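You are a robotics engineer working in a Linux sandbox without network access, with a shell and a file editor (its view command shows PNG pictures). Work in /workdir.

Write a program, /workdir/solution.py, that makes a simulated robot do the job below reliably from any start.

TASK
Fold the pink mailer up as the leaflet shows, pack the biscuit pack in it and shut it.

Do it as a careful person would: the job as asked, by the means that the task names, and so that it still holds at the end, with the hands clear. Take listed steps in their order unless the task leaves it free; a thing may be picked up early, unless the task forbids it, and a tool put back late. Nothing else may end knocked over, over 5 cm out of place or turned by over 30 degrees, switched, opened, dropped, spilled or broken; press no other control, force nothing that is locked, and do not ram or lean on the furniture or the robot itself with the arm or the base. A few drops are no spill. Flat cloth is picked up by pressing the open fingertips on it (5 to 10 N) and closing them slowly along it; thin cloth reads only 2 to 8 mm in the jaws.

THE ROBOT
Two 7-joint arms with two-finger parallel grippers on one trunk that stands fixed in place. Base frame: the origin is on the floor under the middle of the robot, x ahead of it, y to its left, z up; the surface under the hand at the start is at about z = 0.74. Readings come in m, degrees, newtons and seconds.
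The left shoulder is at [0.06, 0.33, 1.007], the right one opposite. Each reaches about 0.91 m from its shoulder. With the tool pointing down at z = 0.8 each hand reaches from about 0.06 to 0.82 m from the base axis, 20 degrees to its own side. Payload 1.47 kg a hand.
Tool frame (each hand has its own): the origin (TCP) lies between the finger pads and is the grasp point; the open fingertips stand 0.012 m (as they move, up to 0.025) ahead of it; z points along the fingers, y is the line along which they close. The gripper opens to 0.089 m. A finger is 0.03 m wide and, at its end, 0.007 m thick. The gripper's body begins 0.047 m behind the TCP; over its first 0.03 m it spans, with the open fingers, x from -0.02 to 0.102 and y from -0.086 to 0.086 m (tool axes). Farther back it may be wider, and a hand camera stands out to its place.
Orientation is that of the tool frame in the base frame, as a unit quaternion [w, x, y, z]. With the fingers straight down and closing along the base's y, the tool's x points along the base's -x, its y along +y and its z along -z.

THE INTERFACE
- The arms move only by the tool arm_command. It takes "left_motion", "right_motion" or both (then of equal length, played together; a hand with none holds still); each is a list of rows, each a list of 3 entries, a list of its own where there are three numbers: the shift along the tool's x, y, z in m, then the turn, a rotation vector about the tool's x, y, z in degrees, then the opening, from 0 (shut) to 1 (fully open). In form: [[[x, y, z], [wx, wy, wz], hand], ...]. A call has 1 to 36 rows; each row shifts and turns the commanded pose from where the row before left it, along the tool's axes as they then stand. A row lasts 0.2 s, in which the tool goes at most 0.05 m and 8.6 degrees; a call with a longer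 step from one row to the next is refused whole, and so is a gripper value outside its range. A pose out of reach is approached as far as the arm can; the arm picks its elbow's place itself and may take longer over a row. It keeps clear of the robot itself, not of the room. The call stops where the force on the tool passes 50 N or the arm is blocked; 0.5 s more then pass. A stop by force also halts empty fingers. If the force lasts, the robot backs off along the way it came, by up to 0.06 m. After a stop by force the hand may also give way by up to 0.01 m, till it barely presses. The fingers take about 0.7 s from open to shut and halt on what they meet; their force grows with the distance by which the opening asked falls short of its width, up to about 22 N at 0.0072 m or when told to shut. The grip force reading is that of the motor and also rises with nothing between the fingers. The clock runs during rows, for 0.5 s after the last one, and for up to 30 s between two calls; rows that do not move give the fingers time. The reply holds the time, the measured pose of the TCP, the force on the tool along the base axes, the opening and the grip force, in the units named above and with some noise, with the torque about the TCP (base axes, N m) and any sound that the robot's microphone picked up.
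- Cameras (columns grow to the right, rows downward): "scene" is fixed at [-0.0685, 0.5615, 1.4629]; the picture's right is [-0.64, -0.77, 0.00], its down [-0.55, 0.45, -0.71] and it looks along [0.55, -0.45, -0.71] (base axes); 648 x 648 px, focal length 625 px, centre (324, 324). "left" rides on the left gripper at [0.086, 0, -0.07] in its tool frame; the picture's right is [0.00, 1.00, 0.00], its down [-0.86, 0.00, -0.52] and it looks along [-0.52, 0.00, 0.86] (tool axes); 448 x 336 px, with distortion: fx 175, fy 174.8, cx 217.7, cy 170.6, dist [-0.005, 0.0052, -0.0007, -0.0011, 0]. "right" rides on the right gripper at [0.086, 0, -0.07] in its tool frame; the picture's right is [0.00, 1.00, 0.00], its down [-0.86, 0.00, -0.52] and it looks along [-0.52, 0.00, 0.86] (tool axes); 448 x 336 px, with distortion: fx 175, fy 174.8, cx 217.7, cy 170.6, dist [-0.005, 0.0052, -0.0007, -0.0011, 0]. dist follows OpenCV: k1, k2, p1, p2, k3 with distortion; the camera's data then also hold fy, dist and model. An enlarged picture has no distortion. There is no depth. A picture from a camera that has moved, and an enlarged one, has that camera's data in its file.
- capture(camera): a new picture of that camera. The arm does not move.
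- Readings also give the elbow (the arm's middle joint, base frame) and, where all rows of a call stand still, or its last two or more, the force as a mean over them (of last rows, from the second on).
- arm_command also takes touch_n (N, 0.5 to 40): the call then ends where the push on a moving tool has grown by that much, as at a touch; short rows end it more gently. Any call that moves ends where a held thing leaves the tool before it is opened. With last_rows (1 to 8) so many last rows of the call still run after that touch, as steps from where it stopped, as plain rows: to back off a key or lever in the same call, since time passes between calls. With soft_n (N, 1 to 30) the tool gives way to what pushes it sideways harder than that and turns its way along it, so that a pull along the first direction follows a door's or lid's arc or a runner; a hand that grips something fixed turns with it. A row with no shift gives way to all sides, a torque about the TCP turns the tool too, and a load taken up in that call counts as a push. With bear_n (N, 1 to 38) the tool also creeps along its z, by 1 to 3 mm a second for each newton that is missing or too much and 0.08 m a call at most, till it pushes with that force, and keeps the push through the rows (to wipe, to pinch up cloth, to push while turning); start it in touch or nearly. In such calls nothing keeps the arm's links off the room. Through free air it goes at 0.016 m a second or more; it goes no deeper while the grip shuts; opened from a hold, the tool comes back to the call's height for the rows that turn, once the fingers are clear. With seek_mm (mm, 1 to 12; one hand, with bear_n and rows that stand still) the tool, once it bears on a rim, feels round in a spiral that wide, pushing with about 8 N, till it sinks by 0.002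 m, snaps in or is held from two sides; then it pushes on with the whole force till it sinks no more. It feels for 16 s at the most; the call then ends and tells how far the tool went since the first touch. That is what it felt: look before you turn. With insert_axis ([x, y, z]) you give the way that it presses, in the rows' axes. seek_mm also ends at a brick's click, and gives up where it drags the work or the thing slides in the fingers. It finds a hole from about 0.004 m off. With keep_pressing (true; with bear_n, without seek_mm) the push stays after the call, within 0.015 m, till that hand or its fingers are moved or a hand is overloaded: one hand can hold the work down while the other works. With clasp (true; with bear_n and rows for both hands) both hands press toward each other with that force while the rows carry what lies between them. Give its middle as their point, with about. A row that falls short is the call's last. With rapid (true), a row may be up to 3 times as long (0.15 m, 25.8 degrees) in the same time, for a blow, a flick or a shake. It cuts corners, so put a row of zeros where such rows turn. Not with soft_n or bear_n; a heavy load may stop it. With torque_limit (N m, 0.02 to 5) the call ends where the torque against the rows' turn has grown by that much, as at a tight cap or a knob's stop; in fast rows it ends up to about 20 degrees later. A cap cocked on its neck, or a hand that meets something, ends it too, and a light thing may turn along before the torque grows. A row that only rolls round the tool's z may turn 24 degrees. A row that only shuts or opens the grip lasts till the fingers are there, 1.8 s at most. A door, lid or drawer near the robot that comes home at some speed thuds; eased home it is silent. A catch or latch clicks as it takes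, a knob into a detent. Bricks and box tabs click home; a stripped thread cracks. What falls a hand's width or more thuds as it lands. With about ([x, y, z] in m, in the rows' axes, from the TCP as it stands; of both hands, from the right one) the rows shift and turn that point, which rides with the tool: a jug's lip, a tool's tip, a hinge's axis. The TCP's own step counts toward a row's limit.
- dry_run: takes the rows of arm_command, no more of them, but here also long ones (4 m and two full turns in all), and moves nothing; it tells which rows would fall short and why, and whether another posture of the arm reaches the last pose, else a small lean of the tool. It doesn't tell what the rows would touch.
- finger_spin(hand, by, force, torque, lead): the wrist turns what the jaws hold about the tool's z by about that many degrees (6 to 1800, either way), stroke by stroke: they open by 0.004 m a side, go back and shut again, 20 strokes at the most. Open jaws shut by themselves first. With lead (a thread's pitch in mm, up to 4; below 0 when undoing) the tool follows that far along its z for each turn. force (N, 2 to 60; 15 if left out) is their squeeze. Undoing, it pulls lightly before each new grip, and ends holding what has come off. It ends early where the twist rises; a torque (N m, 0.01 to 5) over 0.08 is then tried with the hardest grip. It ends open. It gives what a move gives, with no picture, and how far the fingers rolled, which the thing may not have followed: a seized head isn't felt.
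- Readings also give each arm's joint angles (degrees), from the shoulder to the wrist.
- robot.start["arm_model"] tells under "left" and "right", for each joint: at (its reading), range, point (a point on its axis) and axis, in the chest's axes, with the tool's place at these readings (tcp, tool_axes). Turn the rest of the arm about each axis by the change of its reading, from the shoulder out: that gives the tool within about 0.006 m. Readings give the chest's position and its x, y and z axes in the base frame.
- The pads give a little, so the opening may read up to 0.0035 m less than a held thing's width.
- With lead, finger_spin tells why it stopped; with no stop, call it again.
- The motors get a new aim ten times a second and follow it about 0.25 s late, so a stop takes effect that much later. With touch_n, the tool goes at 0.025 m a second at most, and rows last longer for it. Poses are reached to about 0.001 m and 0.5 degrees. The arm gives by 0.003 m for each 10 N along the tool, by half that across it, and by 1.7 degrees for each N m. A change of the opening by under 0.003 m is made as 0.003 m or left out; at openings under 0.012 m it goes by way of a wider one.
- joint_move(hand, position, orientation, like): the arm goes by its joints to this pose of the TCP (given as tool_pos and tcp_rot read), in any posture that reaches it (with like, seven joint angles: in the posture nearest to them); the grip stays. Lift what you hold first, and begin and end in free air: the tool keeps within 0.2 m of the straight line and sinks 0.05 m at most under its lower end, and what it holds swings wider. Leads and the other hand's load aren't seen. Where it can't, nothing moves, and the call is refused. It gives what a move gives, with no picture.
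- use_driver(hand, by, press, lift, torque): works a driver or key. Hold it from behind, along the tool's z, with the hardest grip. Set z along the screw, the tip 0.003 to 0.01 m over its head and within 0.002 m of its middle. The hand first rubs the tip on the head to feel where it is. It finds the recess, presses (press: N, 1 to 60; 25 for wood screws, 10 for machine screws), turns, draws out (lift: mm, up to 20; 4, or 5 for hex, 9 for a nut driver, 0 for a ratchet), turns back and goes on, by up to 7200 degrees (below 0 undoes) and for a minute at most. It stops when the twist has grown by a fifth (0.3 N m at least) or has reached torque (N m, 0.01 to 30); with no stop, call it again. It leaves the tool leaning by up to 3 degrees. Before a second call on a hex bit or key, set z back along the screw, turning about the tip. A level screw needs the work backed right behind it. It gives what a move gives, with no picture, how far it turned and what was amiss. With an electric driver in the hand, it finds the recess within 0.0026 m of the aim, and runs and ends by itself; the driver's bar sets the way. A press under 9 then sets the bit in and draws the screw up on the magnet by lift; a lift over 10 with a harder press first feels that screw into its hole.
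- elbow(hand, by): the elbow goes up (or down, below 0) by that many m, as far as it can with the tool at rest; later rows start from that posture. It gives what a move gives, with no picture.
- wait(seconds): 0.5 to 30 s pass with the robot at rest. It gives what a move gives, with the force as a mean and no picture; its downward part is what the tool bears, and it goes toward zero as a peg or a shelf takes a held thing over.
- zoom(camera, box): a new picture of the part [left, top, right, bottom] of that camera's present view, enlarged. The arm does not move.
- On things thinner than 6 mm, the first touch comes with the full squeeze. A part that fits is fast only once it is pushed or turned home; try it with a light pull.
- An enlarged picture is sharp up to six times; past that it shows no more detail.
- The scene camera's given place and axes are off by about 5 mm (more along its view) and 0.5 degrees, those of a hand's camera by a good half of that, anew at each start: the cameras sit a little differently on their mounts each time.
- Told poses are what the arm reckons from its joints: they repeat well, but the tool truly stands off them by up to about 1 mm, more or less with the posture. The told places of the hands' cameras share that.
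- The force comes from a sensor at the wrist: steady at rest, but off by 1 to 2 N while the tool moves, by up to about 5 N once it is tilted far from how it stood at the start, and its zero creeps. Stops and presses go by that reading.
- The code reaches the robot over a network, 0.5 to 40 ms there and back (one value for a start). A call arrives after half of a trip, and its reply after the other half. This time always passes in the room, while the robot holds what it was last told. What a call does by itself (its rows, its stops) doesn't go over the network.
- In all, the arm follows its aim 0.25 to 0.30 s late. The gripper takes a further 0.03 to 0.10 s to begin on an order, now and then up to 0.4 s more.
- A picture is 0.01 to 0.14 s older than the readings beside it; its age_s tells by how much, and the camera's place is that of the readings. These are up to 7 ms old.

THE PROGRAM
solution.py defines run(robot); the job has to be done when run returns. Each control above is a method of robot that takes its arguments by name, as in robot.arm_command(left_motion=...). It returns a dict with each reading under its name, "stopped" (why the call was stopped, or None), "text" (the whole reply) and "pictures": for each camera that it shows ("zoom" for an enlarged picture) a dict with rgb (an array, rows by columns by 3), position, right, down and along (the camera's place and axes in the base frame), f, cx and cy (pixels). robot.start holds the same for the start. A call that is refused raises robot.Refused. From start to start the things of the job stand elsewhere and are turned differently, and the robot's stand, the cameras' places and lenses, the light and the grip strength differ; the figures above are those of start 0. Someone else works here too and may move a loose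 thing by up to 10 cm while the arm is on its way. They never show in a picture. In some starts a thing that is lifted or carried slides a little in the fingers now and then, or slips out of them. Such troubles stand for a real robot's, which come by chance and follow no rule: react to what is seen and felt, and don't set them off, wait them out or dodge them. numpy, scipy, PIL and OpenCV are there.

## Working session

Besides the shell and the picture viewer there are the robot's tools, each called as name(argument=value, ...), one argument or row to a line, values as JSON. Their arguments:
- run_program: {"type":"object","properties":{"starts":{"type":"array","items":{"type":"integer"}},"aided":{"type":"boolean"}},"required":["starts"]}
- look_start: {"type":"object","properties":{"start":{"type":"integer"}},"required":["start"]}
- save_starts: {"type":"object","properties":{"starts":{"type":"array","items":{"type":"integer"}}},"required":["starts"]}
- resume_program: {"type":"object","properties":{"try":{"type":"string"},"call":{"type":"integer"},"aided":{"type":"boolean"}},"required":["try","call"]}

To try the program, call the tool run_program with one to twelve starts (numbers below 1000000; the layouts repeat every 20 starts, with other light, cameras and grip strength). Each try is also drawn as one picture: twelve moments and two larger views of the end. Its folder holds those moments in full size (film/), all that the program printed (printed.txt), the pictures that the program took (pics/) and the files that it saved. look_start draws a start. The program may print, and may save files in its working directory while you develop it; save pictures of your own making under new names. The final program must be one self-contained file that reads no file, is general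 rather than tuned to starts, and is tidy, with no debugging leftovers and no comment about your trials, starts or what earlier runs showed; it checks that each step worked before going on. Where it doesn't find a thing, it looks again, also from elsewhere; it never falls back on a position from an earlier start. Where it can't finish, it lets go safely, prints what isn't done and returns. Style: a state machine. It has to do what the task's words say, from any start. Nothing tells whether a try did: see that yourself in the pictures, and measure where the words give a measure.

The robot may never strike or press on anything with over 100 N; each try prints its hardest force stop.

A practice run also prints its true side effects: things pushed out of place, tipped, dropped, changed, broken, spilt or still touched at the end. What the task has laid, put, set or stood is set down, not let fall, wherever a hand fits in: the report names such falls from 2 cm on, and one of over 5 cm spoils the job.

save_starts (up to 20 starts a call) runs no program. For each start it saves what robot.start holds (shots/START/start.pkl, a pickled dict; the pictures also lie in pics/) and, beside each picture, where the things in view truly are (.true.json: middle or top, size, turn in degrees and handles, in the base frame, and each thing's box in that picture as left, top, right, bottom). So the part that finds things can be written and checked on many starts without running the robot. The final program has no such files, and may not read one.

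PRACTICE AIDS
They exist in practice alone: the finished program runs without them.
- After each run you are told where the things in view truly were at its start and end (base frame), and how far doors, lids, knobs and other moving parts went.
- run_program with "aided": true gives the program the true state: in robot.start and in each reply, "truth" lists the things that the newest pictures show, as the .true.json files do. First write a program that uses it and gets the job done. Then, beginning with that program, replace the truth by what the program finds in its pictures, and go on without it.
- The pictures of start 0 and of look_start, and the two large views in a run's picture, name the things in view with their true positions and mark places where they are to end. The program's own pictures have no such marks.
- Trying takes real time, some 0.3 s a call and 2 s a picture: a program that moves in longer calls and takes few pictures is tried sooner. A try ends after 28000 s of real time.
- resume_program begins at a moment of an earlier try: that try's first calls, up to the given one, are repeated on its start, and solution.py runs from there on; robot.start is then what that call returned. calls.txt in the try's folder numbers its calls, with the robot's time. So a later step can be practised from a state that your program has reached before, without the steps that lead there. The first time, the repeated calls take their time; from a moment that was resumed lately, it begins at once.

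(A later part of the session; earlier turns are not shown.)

```bash
cd /workdir; ls; wc -l src/*; cat F B
```

```text
B
F
L
LL
__pycache__
card.py
clr.py
e.py
fake.py
final_081.py
geo.py
h1.py
h2.py
h3.py
h4.py
h5.py
h6.py
leaflets.pkl
lib.py
lib0.py
model.pkl
mont.py
ov.py
pics
poses.pkl
pv.py
runs
shots
solution.py
src
src_051
src_053
src_058
src_067
src_073
src_081
start0
steps.py
t.py
t1.py
t2.py
t3.py
t4.py
t5.py
t6.py
t7.py
v
vt.py
vtest.py
  125 src/dev.py
  166 src/p1.py
  424 src/p2.py
  160 src/p3.py
  731 src/p4.py
 1606 total
#!/bin/bash
# final build
cd /workdir; python - <<'P'
parts=[open(f'src/p{i}.py').read().strip('\n') for i in (1,2,3,4)]
open('solution.py','w').write('\n\n\n'.join(parts)+'\n')
P
python -m py_compile solution.py
#!/bin/bash
# dev build; extra python lines as arguments
cd /workdir; cat src/p1.py src/p2.py src/p3.py src/p4.py src/dev.py > solution.py; for a in "$@"; do echo "$a" >> solution.py; done; python -m py_compile solution.py
```

```bash
cd /workdir; cat src/p4.py
```

```text
# ---------------------------------------------------------------- the job

SEARCH_MIDDLE = (380, 130, 0)
WORK_X_RANGE, WORK_Y, WORK_HEADING = (390, 455), 205, -26

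# Places high over the table to park the hands and to search from, each with its camera's bearing.
POSTS = [{'left': ((400, 470, 1000), 140), 'right': ((400, -150, 1020), 130)},
         {'left': ((330, 330, 1070), 150), 'right': ((340, -110, 1050), 185)},
         {'left': ((480, 430, 1050), 90), 'right': ((470, -40, 1060), 100)}]

# Ways to keep the card still, in the mailer's frame; an aim is what tool_axes takes.
Pin = namedtuple('Pin', 'hand spot aim force')
PINS = {'back wall': Pin('left', (72, -58), (-35, 40, 55), (4, 0, 25)),
        'base': Pin('left', (16, -56), (-35, 40, 55), (5, 0, 27)),
        'left of base': Pin('left', (20, 64), (-25, 38, 65), (0, 0, 28)),
        'right side': Pin('right', (-8, -124), (90, 45, -90), (0, 0, 28))}
Hold = namedtuple('Hold', 'point aim opening width')
FRONT_HOLDS = {'left': Hold((-52.5, 50, 24), (90, 20, 90), 0.35, CARD),
               'right': Hold((-52.5, -72, 20), (90, 8, -90), 0.45, CARD)}
SIDE_HOLD = Hold((-27, -89.8, 24), (180,), 0.4, 9.5)

GRIP = -66  # where along the front edge the right hand works
GIVE = np.array([0.9, 0.9, 0.45])  # how far a finger and the card yield to a newton
LID_CAUGHT = 66  # from this angle of the lid on, its flap is inside the box
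PACK_LENGTH, PACK_WIDTH = 130, 50
TRIES = 6


class Job:
    """The state machine. A state does one step, checks it and returns the state to go on with."""

    def __init__(self, robot):
        self.robot = robot
        self.arms = Arms(robot)
        self.eyes = Eyes(robot, self.arms)
        self.mailer = Mailer(*SEARCH_MIDDLE)
        self.loose = set()
        self.holding = {}
        self.level = self.work_place = None
        self.carried = False
        self.route = []
        self.tries = Counter()

    def run(self, state=('survey',), lost=True):
        while state:
            name = ' '.join(state).replace('_', ' ')
            self.tries[state] += 1
            if self.tries[state] > TRIES:
                print(f'Not done: the step "{name}" and all after it, up to shutting the packed mailer.')
                break
            try:
                if lost:
                    self.find_mailer()
                    self.fetch_mailer()
                lost = False
                state = getattr(self, state[0])(*state[1:])
            except (Setback, self.robot.Refused) as trouble:
                print(f'Setback in "{name}": {trouble}')
                self.back_off()
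                lost = True
        else:
            print('The mailer is folded, packed and shut.')
        self.back_off()

    # ---- places and holds

    def park(self, hand, post=POSTS[0]):
        point, camera = post[hand]
        self.arms.swing(hand, Step(np.array(point, float), tool_axes(camera), 0))

    def back_off(self):
        """Let go, draw both hands back along their fingers and take them well clear."""
        arms = self.arms
        for hand in sorted(SIDE, key=lambda hand: hand in self.holding):
            try:
                if arms.loaded and hand == 'right':
                    self.return_pack()
                self.let_go(hand)
                point, axes, opening, _ = arms.goal[hand]
                if point[2] < TABLE + 230:
                    if arms.width(hand) > 1.5 and opening < 0.05:
                        arms.move(hand, Step(opening=min(1, (arms.width(hand) + 15) / SPAN), rows=3))
                    point = point - axes[:, 2] * 60
                    arms.move(hand, Step(point), Step(np.r_[point[:2], max(point[2], TABLE + 240)]), speed=120)
                self.park(hand)
            except (Setback, self.robot.Refused) as trouble:
                print(f'The {hand} hand could not get clear: {trouble}')

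    def let_go(self, hand):
        if hand in self.holding:
            _, way_out = self.holding.pop(hand)
            self.arms.move(hand, *way_out, speed=80)

    def pin(self, name):
        """Pin the flat card to the table with the shut fingers, braced against the other hand's push."""
        m, arms = self.mailer, self.arms
        hand, spot, aim, force = PINS[name]
        if self.held(hand) == name:
            return
        axes, force = m.aim(*aim), m.axes @ force
        above = m.tip((*spot, 50), axes)
        away = above._replace(point=above.point - 90 * axes[:, 2])
        if hand in self.holding:
            arms.move(hand, *self.holding.pop(hand)[1][:2], speed=80)
        else:
            arms.swing(hand, away, above)
        clear = m.tip((*spot, CARD + 2 + 14 * abs(axes[2, 0]) + 5 * abs(axes[2, 1])), axes)
        arms.move(hand, above, clear, STILL)
        self.holding[hand] = name, [Step(clear.point + Z, rows=3), above, away]
        zero, give = arms.force(hand), arms.give(hand)
        arms.move(hand, arms.shifted(hand, -2 * Z), arms.shifted(hand, -2 * Z - 0.9 * give * force[2], rows=4), STILL)
        for _ in range(8):
            lack = force - (arms.force(hand) - zero)
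            if abs(lack[2]) < 3 and np.hypot(*lack[:2]) < 1.5:
                return
            change = -0.75 * give * lack[2] - 0.4 * lack * [1, 1, 0]
            arms.move(hand, arms.shifted(hand, np.clip(change, -6, 6), rows=3), STILL)
        raise Setback('the card is not pinned down')

    def pinch(self, hand, name, hold):
        """Take a standing wall between the fingers, unless they have it already."""
        m, arms = self.mailer, self.arms
        point, aim, opening, width = hold

        def has_it():
            return abs(arms.width(hand) - width) < 0.6 * width

        def at(back, opening, rows=1):
            step = m.tip(point, m.aim(*aim), opening, rows=rows)
            return step._replace(point=step.point - back * step.axes[:, 2])

        if self.held(hand) == name and has_it():
            return
        self.let_go(hand)
        above = at(105, opening)
        arms.swing(hand, above._replace(point=above.point + m.axes @ [-35, 70 * SIDE[hand], 50]), at(0, opening))
        if not self.holding:
            arms.move(hand, above)
            self.look(SIDE)
        arms.move(hand, at(105, opening), at(0, opening), at(0, 0, 4), STILL)
        self.holding[hand] = name, self.way_out(hand, opening)
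        if not has_it():
            raise Setback(f'the {name} is not between the fingers')

    def way_out(self, hand, opening):
        point, axes, *_ = self.arms.goal[hand]
        return [Step(point, axes, opening, 3), Step(point - axes[:, 2] * 50), Step(point - axes[:, 2] * 110)]

    def hold_front(self, hand):
        """Hold the front wall with one hand; the left one takes the box over from the right one."""
        if hand == 'left' and self.held('right') == 'front wall':
            self.clear_away('right')
        self.pinch(hand, 'front wall', FRONT_HOLDS[hand])
        if hand == 'left':
            self.clear_away('right')

    def held(self, hand):
        return self.holding.get(hand, [None])[0]

    def clear_away(self, hand):
        if hand in self.holding:
            self.let_go(hand)
            self.arms.swing(hand, self.lookout(hand))

    def slide_mailer(self, hand):
        """Slide the mailer by its front wall to where both hands reach all round it."""
        m, hold = self.mailer, FRONT_HOLDS[hand]
        self.hold_front(hand)
        m.put(*self.work_place)
        self.arms.move(hand, m.tip(hold.point, m.aim(*hold.aim)), STILL, speed=100, spin=15)
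        self.holding[hand] = 'front wall', self.way_out(hand, hold.opening)
        m.angles['front'] = 90
        self.inspect(OTHER[hand], 'back', 'lid')

    def at_work_place(self):
        off = np.subtract([*self.mailer.origin[:2], self.mailer.heading], self.work_place)
        return np.linalg.norm(off * [1, 1, 3]) < 18

    def fetch_mailer(self):
        """Bring the open box back if it has been moved away from the work place."""
        if self.carried and not self.at_work_place() and self.mailer.angles['lid'] < 10:
            self.slide_mailer('left')
            self.back_off()

    # ---- looks

    def lookout(self, hand):
        return self.mailer.tip((10, 160 * SIDE[hand], 215), tool_axes(144 - 10 * SIDE[hand]))

    def look(self, hands, *creases):
        """Measure the mailer anew. A crease whose panels are not seen gives an angle that passes no test."""
        self.loose.update(creases)
        return self.eyes.measure(self.mailer, hands, creases)

    def go(self, hand, step):
        if np.linalg.norm(self.arms.goal[hand].point - step.point) > 10:
            self.arms.swing(hand, step)

    def inspect(self, hand, *creases):
        """Look at the mailer from above the hand's own side of it."""
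        self.go(hand, self.lookout(hand))
        return self.look([hand], *creases)

    def inspect_from_both_sides(self, *creases):
        for hand in SIDE:
            self.go(hand, self.lookout(hand))
        return self.look(SIDE, *creases)

    def inspect_front(self):
        """Look at the blank with both hands, the right one from above the front edge."""
        self.go('right', self.over_edge())
        return self.look(SIDE, 'front', 'back')

    def over_edge(self):
        return self.mailer.tip((-113, GRIP, 120), self.mailer.aim(90, 7, 180), 0.5, 180)

    def find_mailer(self):
        """Search for the mailer from where the hands are, then from other posts, and see how it is folded."""
        for post in [None, *POSTS[1:]]:
            for hand in post or ():
                self.park(hand, post)
            if self.eyes.search(self.mailer, self.loose):
                if self.loose:
                    self.inspect_from_both_sides(*self.loose)
                if self.loose or post:
                    self.back_off()
                return
        raise Setback('the mailer is not in sight')

    def find_pack(self):
        """Search for the pack from beside the mailer, then from other posts."""
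        self.go('right', self.lookout('right'))
        for post in [None, *POSTS]:
            if post:
                self.park('right', post)
            for camera in ('right', 'scene', 'left'):
                pack = self.eyes.find_pack(camera)
                if pack:
                    return pack
        raise Setback('the pack is not in sight')

    # ---- lifting an edge that lies flat

    def engage(self, edge, axes, force):
        """Set the front finger's pad against the blank's front edge; tells how far past it the hand aims."""
        m, arms = self.mailer, self.arms

        def at(depth, height, rows=1):
            return m.tip(edge + [depth, 0, height], axes, 0.5, 180, rows=rows)

        if self.level is None:
            arms.move('right', at(12, 40), at(12, CARD + 3), STILL)
            zero = arms.force('right')
            for height in np.arange(-0.5, -5, -1):
                arms.move('right', at(12, CARD + height), STILL)
                felt = (arms.force('right') - zero)[2]
                if felt > 1.2:
                    break
            self.level = height + 0.5 * felt - 0.2
        depth, height = 0.8 * force, self.level
        arms.move('right', at(-5, 20 if arms.point('right')[2] > TABLE + 60 else 8), at(-5, height + 1.5), STILL)
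        zero = arms.force('right')
        arms.move('right', at(-2, height + 0.3), at(0, height), at(depth, height, 6), STILL)
        for _ in range(4):
            felt = -(arms.force('right') - zero) @ m.axes[:, 0]
            if felt > 0.88 * force:
                return depth
            depth += min(3, 0.8 * (force - felt))
            arms.move('right', at(depth, height), STILL)
        raise Setback('the finger finds no hold on the front edge')

    def lift_edge(self, crease, push, pull, top, speed):
        """Swing the front edge up about a crease by friction alone, and ease it down again."""
        m, arms = self.mailer, self.arms
        hinge = PANELS[crease].hinge[0]
        length = hinge + 105.2
        self.inspect_front()
        axes, start = self.over_edge().axes, m.angles[crease] * (m.angles[crease] > 3)
        sink = min(3, length * cos_sin(start)[1])

        def edge(angle):
            c, s = cos_sin(angle)
            return np.array([hinge - length * c, GRIP, length * s - sink])

        def at(angle, share=1.0, pull=pull):
            c, s = cos_sin(angle)
            load = pull * min(1, (angle - start) / 14) * np.array([s, 0, c]) + push * np.array([c, 0, -s])
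            return m.tip(edge(angle) + self.level * Z + load * [share * depth / push, 0, GIVE[2]], axes, 0.5, 180)

        depth = self.engage(edge(start), axes, push + (hinge > 0))
        arms.move('right', *map(at, np.arange(start + 3, top + 1, 3)), STILL, speed=speed)
        arms.move('right', *(at(angle, 0.8, min(pull, 2)) for angle in range(top - 9, 19, -7)), speed=2 * speed)
        off = arms.goal['right'].point - 25 * m.axes[:, 0]
        arms.move('right', Step(off), self.over_edge())

    # ---- handling the pack

    def make_way(self):
        """Take the left hand far enough aside for the right one to reach into the box."""
        self.let_go('left')
        self.go('left', self.mailer.tip((-10, 270, 220), self.mailer.aim(150)))

    def pack_corners(self, pack):
        corners = np.array([(1, 1, 0), (1, -1, 0), (-1, 1, 0), (-1, -1, 0)]) * [PACK_LENGTH / 2, PACK_WIDTH / 2, 0]
        return self.mailer.from_base(pack.centre + corners @ turn(Z, pack.along).T)

    def lies_right(self, pack):
        """Whether the pack lies in the middle of the box and leaves room for the wings and the tuck flap."""
        u, v, _ = self.pack_corners(pack).T
        return u.min() > -42 and u.max() < 35 and abs(v).max() < 79

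    def move_pack(self, *steps, speed=150):
        self.route += steps
        self.arms.move('right', *steps, STILL, speed=speed)

    def pick_pack(self, pack):
        """Take the pack across its width, looking at it again on the way down."""
        arms = self.arms
        camera = (pack.along + 10) % 180 - 10
        boxed = np.all(abs(self.pack_corners(pack).mean(0)[:2]) < [50, 50])
        floor, wide = (TABLE + CARD, 0.7) if boxed else (TABLE, 0.95)

        def over(height, opening=wide, rows=1):
            axes = tool_axes(camera + (pack.along - camera + 90) % 180 - 90)
            return Step(np.r_[pack.centre[:2], floor + height + finger_reach(0.56)], axes, opening, rows)

        arms.swing('right', over(110))
        for _ in range(2):
            pack = self.eyes.find_pack('right', floor, pack.centre)
            if not pack:
                raise Setback('the pack is no longer where it was')
            arms.move('right', over(60), STILL)
        if arms.feel('right', over(8), 25):
            raise Setback('a finger has met something beside the pack')
        arms.move('right', over(8, 0, 4), STILL)
        if abs(arms.width('right') - PACK_WIDTH) > 7:
            raise Setback('the pack is not between the fingers')
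< truncated lines 338-455 >
..., 40), (122, 42, 38), (134, 42, 32))]
        arms.move('left', *lift, *push, speed=120)
        arms.move('left', on_face(146, 42, 30), on_face(154, 42, 30), on_face(162, 42, 30), STILL, speed=30)
        arms.wait(8)
        ease = [on_face(angle, 42, lean) for angle, lean in ((145, 30), (130, 34), (115, 38), (100, 42), (85, 45))]
        arms.move('left', *ease, m.tip((110, v, 50), m.aim(90, 45, 0)), speed=60)
        arms.move('left', m.tip((150, v, 90), m.aim(90, 25, 0)), beside)
        arms.swing('left', m.tip((30, 190, 215), m.aim(130)))
        m.angles.update({'back': 86, 'left back ear': -15, 'right back ear': -15})
        return ('carry',) if self.look(SIDE, 'front', 'back', 'lid')['back'] > 78 else ('fold_back',)

    def carry(self):
        """Bring the mailer to the work place, which is also well away from the table's edge."""
        self.park('left')
        self.clear_away('right')
        self.slide_mailer('right')
        self.carried = self.at_work_place()
        return ('fold_ear', 'left', 'back') if self.carried else ('carry',)

    def fold_ear(self, hand, wall):
        """Sweep an ear nearly flat against its wall, from where it springs back to square."""
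        m, arms, s = self.mailer, self.arms, SIDE[hand]
        self.hold_front(OTHER[hand])
        ear = f'{hand} {wall} ear'
        self.inspect(hand, wall, 'lid', ear)
        attempt = self.tries['fold_ear', hand, wall]
        if wall == 'back':
            axes, u, top, way_in = m.aim(180, 48, 112 * s), 66.5, 167, np.array([9 + 3 * attempt, 25 * s, 40])
        else:
            axes, u, top, way_in = m.aim(180, 30 * (s > 0), 90 * s), -65.5, 163, np.array([3 - 3 * attempt, 0, 40])

        def at(angle, shift=(0, 0, 0)):
            step = m.touch(ear, u, s * (126 + 0.16 * max(0, 30 - angle)), axes, {**m.angles, ear: angle})
            return step._replace(point=step.point + m.axes @ shift)

        arms.swing(hand, at(-28, way_in + [0, 45 * s, 150]), at(-28))
        arms.move(hand, at(-28, way_in), at(-28, way_in * X))
        arms.move(hand, *map(at, (0, 25, 50, 75, 100, 120, 140, top)), STILL, speed=80)
        arms.wait(3 * attempt)
        arms.move(hand, *map(at, (140, 110, 80, 60)), at(60, (0, 40 * s, 70)), speed=100)
        m.angles[ear] = 92
        if not self.inspect(hand, wall, 'lid', ear)[ear] > 84:
            return 'fold_ear', hand, wall
        if wall == 'back':
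            return 'fold_ear', hand, 'front'
        return ('fold_ear', 'right', 'back') if hand == 'left' else ('square_back',)

    def square_back(self):
        """Bring the back wall upright, so that its ears lie low enough for the sides to roll over them."""
        m, arms = self.mailer, self.arms
        self.hold_front('left')
        if not self.inspect('right', 'back', 'lid')['back'] > 85:
            axes = m.aim(180)
            arms.move('right', *(m.tip(point, axes) for point in ((40, -130, 235), (140, -55, 235), (140, -55, 172))))
            arms.move('right', m.tip((56 - 6 * self.tries[('square_back',)], -55, 172), axes), STILL,
                      m.tip((100, -55, 172), axes), speed=80)
            arms.move('right', m.tip((100, -55, 235), axes), self.lookout('right'))
            if not self.look(['right'], 'back', 'lid')['back'] > 82:
                return ('square_back',)
        return 'raise_side', 'right'

    def hold_for_side(self, hand):
        if hand == 'right':
            self.hold_front('left')
        else:
            self.pinch('right', 'right wall', SIDE_HOLD)
            self.clear_away('left')

    def side_stands(self, hand):
        return self.inspect(hand, *side_angles(hand, 0, 0, 0))[f'{hand} outer'] > 35

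    def raise_side(self, hand):
        """Take a side up by its edge with the outer finger's pad; it curls as it rises."""
        m, arms, s, holder = self.mailer, self.arms, SIDE[hand], OTHER[hand]
        self.hold_for_side(hand)
        arms.clicks = 0
        if self.side_stands(hand):
            return 'roll_side', hand
        axes, held = m.aim(180, 7, 90 * s), arms.goal[holder]

        def at_edge(depth, height=1.5, rows=1):
            return m.tip((-27, s * (205.8 - depth), height), axes, 1, 90 * s, rows=rows)

        def at(outer, top, inner, below, opening):
            angles, over = side_angles(hand, outer, top, inner), outer + top + inner > 83
            point, _ = folded(f'{hand} inner', (-27, s * (205.8 - below * over), 0), angles)
            return m.tip(point - Z * below * (not over) - s * depth * Y, axes, opening, 90 * s)

        arms.move(hand, at_edge(-12, 80))
        arms.move_both({hand: [at_edge(-8), STILL], holder: [Step(held.point + 7 * Z)]})
        zero = arms.force(hand)
        for depth in np.arange(-1, 8, 1.5):
            arms.move(hand, at_edge(depth, rows=2), STILL)
            felt = s * (arms.force(hand) - zero) @ m.axes[:, 1]
            if felt > 1.5:
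                break
        depth += 0.55 * (4 - felt)
        path = [at(*row) for row in (
            (1, 3, 3, 4, 1), (3, 7, 7, 4, 1), (6, 12, 11, 4, 1), (12, 17, 14, 4, 1), (20, 21, 14, 5, 1),
            (30, 23, 14, 7, 0.8), (40, 24, 14, 10, 0.6), (52, 25, 14, 13, 0.4), (65, 26, 14, 14, 0.3),
            (78, 30, 14, 13, 0.25), (91, 38, 14, 12, 0.2), (91, 48, 14, 10, 0.17))]
        arms.move_both({hand: [at_edge(depth), path[0]._replace(rows=3), STILL], holder: [held._replace(rows=4)]})
        arms.move(hand, *path[1:], STILL, speed=60)
        arms.move(hand, *path[10:6:-1], m.tip((-27, 175 * s, 85), axes, 0.3, 90 * s),
                  m.tip((-27, 175 * s, 125), axes, 0.3, 90 * s), speed=100)
        m.angles.update(side_angles(hand, 48, 22, 4))
        return 'roll_side' if self.side_stands(hand) else 'raise_side', hand

    def roll_side(self, hand):
        """Roll a side over the ears till both of its tabs have clicked into their slots."""
        m, arms = self.mailer, self.arms
        self.hold_for_side(hand)
        if arms.clicks < 2:
            self.roll_and_press(hand)
        if arms.clicks < 2:
            return 'roll_side' if self.side_stands(hand) else 'raise_side', hand
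        m.angles.update(side_angles(hand, 90, 82, 98), back=89)
        self.loose -= {*side_angles(hand, 0, 0, 0), f'{hand} front ear', f'{hand} back ear'}
        if not self.inspect(hand, 'lid', f'{hand} outer')[f'{hand} outer'] > 84:
            return 'raise_side', hand
        return ('raise_side', 'left') if hand == 'right' else ('fold_wing', 'left')

    def roll_and_press(self, hand):
        """Roll a side in with the inner finger, then pinch it and push its tabs home."""
        m, arms, s = self.mailer, self.arms, SIDE[hand]
        axes = m.aim(180)

        def at(outer, top, inner, radius):
            angles = side_angles(hand, outer, top, inner)
            point, normal = folded(f'{hand} inner', (-27, s * (153.1 + radius), 0), angles)
            level = s * normal[1]
            point = point + normal * (max(3.25 * abs(level), 10.25 * level - 12 * normal[2]) - 1.5)
            gap = 62 if top + inner <= 95 else max(0, 91.45 - s * point[1])
            return m.tip(point, axes, gap / SPAN, -90 * s, 3.25)

        def on_wall(height, opening=0, rows=4):
            return m.tip((-27, 89.8 * s, height), axes, opening, rows=rows)

        arms.move(hand, *(m.tip((-27, 178 * s, height), axes, 0.7, -90 * s, 3.25) for height in (150, 68)))
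        roll = [at(*row) for row in ((62, 28, 5, 24), (78, 30, 5, 24), (92, 35, 10, 26), (92, 55, 15, 30),
                                     (92, 75, 15, 35), (92, 90, 15, 39), (91, 90, 35, 41), (91, 90, 50, 42))]
        squeeze = [at(91, 90, inner, radius)._replace(rows=3) for inner, radius in ((62, 42), (72, 38), (81, 35))]
        arms.move(hand, *roll, speed=60)
        arms.move(hand, *squeeze, STILL, on_wall(24), STILL, speed=60)
        for _ in range(3):
            if arms.width(hand) > 10.5:
                arms.move(hand, Step(opening=0.22, rows=3), on_wall(15, 0.22, 2), on_wall(15), on_wall(21), STILL)
        arms.move(hand, arms.shifted(hand, -2 * Z - 10 * arms.give(hand), rows=3), STILL,
                  Step(opening=0.3, rows=5), on_wall(75, 0.3), m.tip((0, 90 * s, 75), axes, rows=3))
        arms.move(hand, m.tip((0, 90 * s, 59), axes), STILL, speed=60)
        for _ in range(4):
            clicked = arms.clicks >= 2
            arms.move(hand, arms.shifted(hand, -5 * arms.give(hand), rows=2), STILL)
            if clicked:
                break
        arms.move(hand, m.tip((0, 90 * s, 75), axes), m.tip((-10, 130 * s, 150), axes))

    def fold_wing(self, hand):
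        """Sweep a wing round with the front finger and squeeze it to the lid, which the rear finger backs."""
        m, arms, s = self.mailer, self.arms, SIDE[hand]
        self.hold_for_side(hand)
        wing = f'{hand} wing'
        self.inspect(hand, 'lid', wing)
        axes = m.aim(-90 * s, 60, 90 * s)

        def at(angle, lid):
            point, normal = folded(wing, (153.6, 116 * s, 0), {'back': 90, 'lid': lid, wing: angle})
            point = point - 15 * m.axes.T @ axes[:, 0] + 3.25 * abs(normal[0]) * normal
            return m.tip(point, axes, (60 if angle < 100 else 51.25 - point[0]) / SPAN, 180, 3.25)

        path = [at(*row) for row in ((-12, 0), (15, 8), (35, 9), (55, 7), (75, 3), (95, 0), (115, 0), (132, 0),
                                     (148, 0), (165, 0))]
        clear = path[0]._replace(point=path[0].point + m.axes @ [10 - 30 * s, 55 * s, 115])
        arms.swing(hand, clear)
        arms.move(hand, Step(path[0].point + m.axes @ [4, 15 * s, 45]), path[0])
        arms.move(hand, *path[1:], STILL, speed=60)
        arms.wait(4 * self.tries['fold_wing', hand])
        arms.move(hand, *path[8:3:-1], Step(path[4].point + m.axes @ [0, 50 * s, 30]), speed=80)
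        arms.move(hand, clear._replace(opening=0))
        m.angles[wing] = 93
        if not self.inspect(hand, 'lid', wing)[wing] > 89:
            return 'fold_wing', hand
        return ('fold_wing', 'right') if hand == 'left' else ('fold_tuck',)

    def fold_tuck(self):
        """Pinch the tuck flap and crease it, laying the lid back so that the pack can go in."""
        m, arms = self.mailer, self.arms
        self.hold_front('left')
        self.inspect('right', 'lid', 'tuck')

        def at(lid, tuck, opening=0, radius=18):
            point, _ = folded('tuck', (207.2 + radius, -25, CARD / 2), {'back': 90, 'lid': lid, 'tuck': tuck})
            return m.tip(point, m.axes @ turn(-Y, lid + tuck) @ tool_axes(90, 15, -90), opening)

        lid, tuck = m.angles['lid'], m.angles['tuck']
        arms.move('right', at(lid, tuck, 0.4, 85), at(lid, tuck, 0.4), at(lid, tuck)._replace(rows=4))
        rows = (-15, 18), (-30, 40), (-42, 62), (-50, 82), (-54, 100)
        arms.move('right', *(at(min(lid, back), max(tuck, bent)) for back, bent in rows), STILL, speed=60)
        arms.wait(3)
        arms.move('right', at(-40, 78), at(-24, 55), at(-24, 55, 0.4)._replace(rows=3), at(-24, 55, 0.4, 85), speed=80)
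        m.angles.update(lid=-24, tuck=55)
        angles = self.inspect('right', 'lid', 'tuck')
        return ('pack',) if angles['lid'] < -13 and angles['tuck'] > 22 else ('fold_tuck',)

    def pack(self):
        """Bring the pack into the box."""
        self.make_way()
        self.place_pack(self.pick_pack(self.find_pack()))
        return ('check_pack',)

    def check_pack(self):
        """See that the pack lies flat where it was set down."""
        self.inspect_from_both_sides('lid', 'tuck')
        packs = [self.eyes.find_pack(hand, TABLE + CARD, self.mailer.origin) for hand in SIDE]
        packs = [pack for pack in packs if pack]
        return ('shut',) if packs and all(map(self.lies_right, packs)) else ('pack',)

    def shut(self):
        """Turn the lid down with the rear finger while the front one steers the tuck flap into the box."""
        m, arms = self.mailer, self.arms
        if self.inspect_from_both_sides('lid', 'tuck')['lid'] > LID_CAUGHT:
            return ('check_lid',)
        start = m.angles['lid'], m.angles['tuck']

        def at(lid, tuck, press=1.0):
            point, normal = folded('tuck', (207.2 + 28, 0, 0), {'back': 90, 'lid': lid, 'tuck': tuck})
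            lean = np.clip((lid - 10) / 3, -10, 12)
            gap = 29 / cos_sin(lid - lean)[0] - 2
            behind = 6.5 * np.clip((100 - lid - tuck) / 20, 0, 1)
            point = point - press * (4 * GIVE * normal + np.clip((lid - 35) / 4.5, 0, 7) * Z)
            return m.tip(point, m.aim(90, lean, 180), gap / SPAN, 180, behind)

        def on_lid(lid):
            point, _ = folded('lid', (105.6 + 47, 0, 0), {'back': 90, 'lid': lid})
            return m.tip(point - 4 * Z, m.aim(90, 3, 180), 0.9, 0, rows=3)

        rows = [np.maximum(start, row) for row in ((-18, 64), (-8, 72), (5, 80), (20, 89), (30, 96), (40, 102),
                                                   (50, 109), (58, 114), (65, 115))]
        touch = at(*start, -0.5)
        arms.swing('left', touch._replace(point=touch.point + m.axes @ [0, 60, 70]))
        arms.move('left', Step(touch.point + m.axes @ [8, 0, 30]), touch)
        arms.move('left', *(at(*row, 0.6) for row in rows if row[0] <= 20), STILL, speed=50)
        stop = m.touch('back', 82.5, 0, m.aim(0, 35, -30), {'back': 90})
        away = Step(stop.point + m.axes @ [40, -20, 30]), Step(stop.point + m.axes @ [60, -100, 50])
        arms.move('right', arms.shifted('right', m.axes @ [0, -90, 0]))
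        arms.swing('right', stop._replace(point=stop.point + m.axes @ [60, -200, 130]), stop)
        arms.move('right', *away[::-1], Step(stop.point + m.axes @ [15, 0, 0]))
        arms.move('right', Step(stop.point - 3 * m.axes[:, 0]), speed=50)
        flap_in = m.tip((-42, 0, 58.5), m.aim(90, 5, 180), 0.61, 180, rows=2)
        arms.move('left', *(at(*row) for row in rows if row[0] > 20), flap_in, STILL,
                  *map(on_lid, (77, 85, 95)), STILL, speed=50)
        arms.move('right', *away)
        arms.move('left', arms.shifted('left', 60 * Z), self.lookout('left'))
        return ('check_lid',)

    def press_lid(self):
        """Press home a lid whose flap is already in the box."""
        m, arms = self.mailer, self.arms
        axes = m.aim(160)
        arms.move('left', m.tip((-20, 0, 215), axes), m.tip((-20, 0, 110), axes))
        arms.move('left', m.tip((-20, 0, 52), axes), STILL, speed=50)
        arms.wait(5)
        arms.move('left', m.tip((-20, 0, 110), axes), self.lookout('left'))
        return ('check_lid',)

    def check_lid(self):
        """Only a lid whose flap sticks in the box stays down; any other springs half open."""
        m = self.mailer
        self.arms.wait(2)
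        m.angles.update(lid=90, tuck=90)
        if self.inspect_from_both_sides('lid', 'tuck')['lid'] > 88:
            return None
        return ('press_lid',) if m.angles['lid'] > LID_CAUGHT else ('shut',)


def run(robot):
    Job(robot).run()
```

```bash
cd /workdir; ./F; cmp solution.py final_081.py && echo same; sed -n 336,458p src/p4.py; cat h6.py
```

```text
same
        if abs(arms.width('right') - PACK_WIDTH) > 7:
            raise Setback('the pack is not between the fingers')
        self.route, arms.loaded = [arms.goal['right']], True
        self.move_pack(over(78 if boxed else 26, 0), speed=100)
        return boxed

    def place_pack(self, boxed):
        """Carry the pack low to the box, over its wall, and set it down on the base."""
        m, arms = self.mailer, self.arms

        def at(u, v, height, opening=0, rows=1):
            return m.tip((u, v, height), m.aim(90), 0.56)._replace(opening=opening, rows=rows)

        if not boxed:
            self.move_pack(at(70, -245, 28))
            self.inspect('left', 'lid', 'tuck')
            self.make_way()
            self.move_pack(at(20, -200, 80), at(-30, -125, 80), at(-30, -60, 80))
        self.move_pack(at(-22, 0, 80))
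        pack = self.eyes.find_pack('right', TABLE + 72, arms.point('right'))
        if abs(arms.width('right') - PACK_WIDTH) > 7:
            raise Setback('the pack has slipped')
        v = -np.clip(m.from_base(pack.centre)[1], -30, 30) if pack else 0
        self.move_pack(at(-8, v, 70), speed=80)
        arms.feel('right', at(-4, v, 9.5), 15)
        if arms.point('right')[2] > at(-4, v, 35).point[2]:
            raise Setback('the pack does not go into the box')
        arms.loaded = False
        arms.move('right', Step(opening=0.68, rows=4), STILL, at(-4, v, 55, 0.68), at(-30, v, 90, 0.68),
                  at(-40, -150, 150, 0.68))

    def return_pack(self):
        """Take a pack that is still in the hand back the way it came, and set it down."""
        arms = self.arms
        arms.loaded = False
        if arms.width('right') > PACK_WIDTH / 2:
            reached = np.argmin([np.linalg.norm(step.point - arms.point('right')) for step in self.route])
            arms.move('right', *self.route[reached:0:-1], speed=100)
            arms.feel('right', self.route[0], 15)
            arms.move('right', Step(opening=0.7, rows=4), STILL)

    # ---- states

    def survey(self):
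        """Learn from several views of the flat blank how the cameras really sit."""
        m, arms = self.mailer, self.arms
        self.park('left')
        views = []
        for hand, s in (('right', -1), ('left', 1)):
            for point, aim in (((90, 50 * s, 215), (130 - 20 * s, 0, 0)), ((40, 30 * s, 210), (10, 10, 190 - 50 * s))):
                arms.swing(hand, m.tip(point, m.aim(*aim)))
                views.append(self.eyes.view(hand, m.corners()))
            if hand == 'right':
                self.park(hand)
                views.append(self.eyes.view('scene', m.corners()))
        self.eyes.calibrate(m, views)
        self.work_place = np.clip(m.origin[0] + 50, *WORK_X_RANGE), WORK_Y, WORK_HEADING
        return ('crease_back',)

    def crease_back(self):
        """Turn the front of the blank up like a page, so that the lid end will stand off the table."""
        if self.mailer.angles['back'] < 13:
            self.pin('back wall')
            self.lift_edge('back', 7 + min(3, self.tries[('crease_back',)]), 1.6, 54, 60)
        self.pin('base')
        return ('crease_front',) if self.inspect_front()['back'] >= 13 else ('crease_back',)

    def crease_front(self):
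        """Lift the front wall far enough for a finger to get under it."""
        if self.mailer.angles['front'] < 11:
            self.pin('base')
            self.lift_edge('front', 12 + min(3, self.tries[('crease_front',)]), 4.7, 45, 30)
        self.pin('left of base')
        return ('fold_front',) if self.inspect_front()['front'] >= 11 else ('crease_front',)

    def fold_front(self):
        """Fold the front wall well past upright and keep it there, so that it springs back to upright."""
        m, arms = self.mailer, self.arms
        self.pin('left of base')
        self.go('right', self.over_edge())
        axes = m.aim(90, 5, 180)

        def at(angle):
            point, normal = folded('front', (-105.2 + 13 * (angle >= 85), GRIP, 0), {'front': angle})
            point = point - 13 * Z * (angle < 85) - 4 * GIVE * normal
            return m.tip(np.maximum(point, [-np.inf, -np.inf, 2]), axes, 0.5, 180)

        arms.move('right', *(m.tip((-115, GRIP, height), axes, 0.5, 180) for height in (60, 3)))
        arms.move('right', *map(at, (15, 22, 30, 40, 50, 60, 75, 90, 105, 120, 135, 145, 155)), STILL, speed=60)
        arms.wait(8)
        arms.move('right', *map(at, (140, 120, 100, 80, 60)), speed=60)
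        arms.move('right', m.tip((-80, GRIP, 90), axes, 0.5, 180), m.tip((-100, GRIP, 150), axes, 0.5, 180))
        m.angles.update({'front': 86, 'left front ear': -10, 'right front ear': -10})
        return ('fold_back',) if self.look(SIDE, 'front', 'back')['front'] > 78 else ('fold_front',)

    def fold_back(self):
        """Get under the raised lid end, push it over and fold the back wall well past upright."""
        m, arms, v = self.mailer, self.arms, -35
        self.pin('right side')
        self.let_go('left')

        def under_edge(angle, depth, lean):
            edge, _ = folded('back', (253, v, 0), {'back': angle})
            c, s = cos_sin(lean)
            return m.tip(edge + 13.5 * np.array([c, 0, -s]) - depth * np.array([s, 0, c]), m.aim(90, lean, 0))

        def on_face(angle, radius, lean):
            return m.touch('back', 52.5 + radius, v, m.aim(90, lean, 0), {'back': angle})

        start, beside = under_edge(12, 28, 8), m.tip((150, 190, 200), m.aim(90, 10, 90))
        behind = start.point + 8 * m.axes[:, 0]
        if m.angles['back'] < 28:
            arms.move('left', m.tip((40, 80, 150), m.aim(90, 15, 0)))
        else:
            arms.swing('left', beside)
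            arms.move('left', m.tip((240, 150, 170), start.axes))
        arms.move('left', start._replace(point=behind + 140 * Z), Step(behind), start)
        lift = [under_edge(*row) for row in ((22, 26, 10), (32, 24, 14), (42, 21, 18), (52, 18, 20), (62, 15, 20))]
        push = [on_face(*row) for row in ((72, 186, 22), (84, 184, 30), (96, 175, 38), (106, 130, 40),
                                          (114, 80, 40), (122, 42, 38), (134, 42, 32))]
        arms.move('left', *lift, *push, speed=120)
        arms.move('left', on_face(146, 42, 30), on_face(154, 42, 30), on_face(162, 42, 30), STILL, speed=30)
        arms.wait(8)
def HOOK(job):
    arms = job.arms; mv = arms.move; en = job.engage
    def move(hand, *steps, **k):
        mv(hand, *steps, **k)
        if ENG[0]:
            m = job.mailer; g = arms.goal[hand]; y = g.axes[:, 1] * np.sign(g.axes[:, 1] @ m.axes[:, 0]) * arms.width(hand) / 2
            tip = arms.point(hand) + arms.axes(hand)[:, 2] * finger_reach(g.opening) - y
            job.robot.capture(camera='scene')
            print('    ', job.robot.n, m.from_base(tip), 'give', m.axes.T @ (arms.point(hand) - g.point), *[(m.axes.T @ arms.force(x)) for x in SIDE], 'true', m.from_base(np.r_[job.robot.pose()[:2], 0])[:2], 'level', job.level)
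    def engage(*a):
        ENG[0] = 1
        try: return en(*a)
        finally: ENG[0] = 0
    arms.move = move; job.engage = engage
ENG = [0]
```

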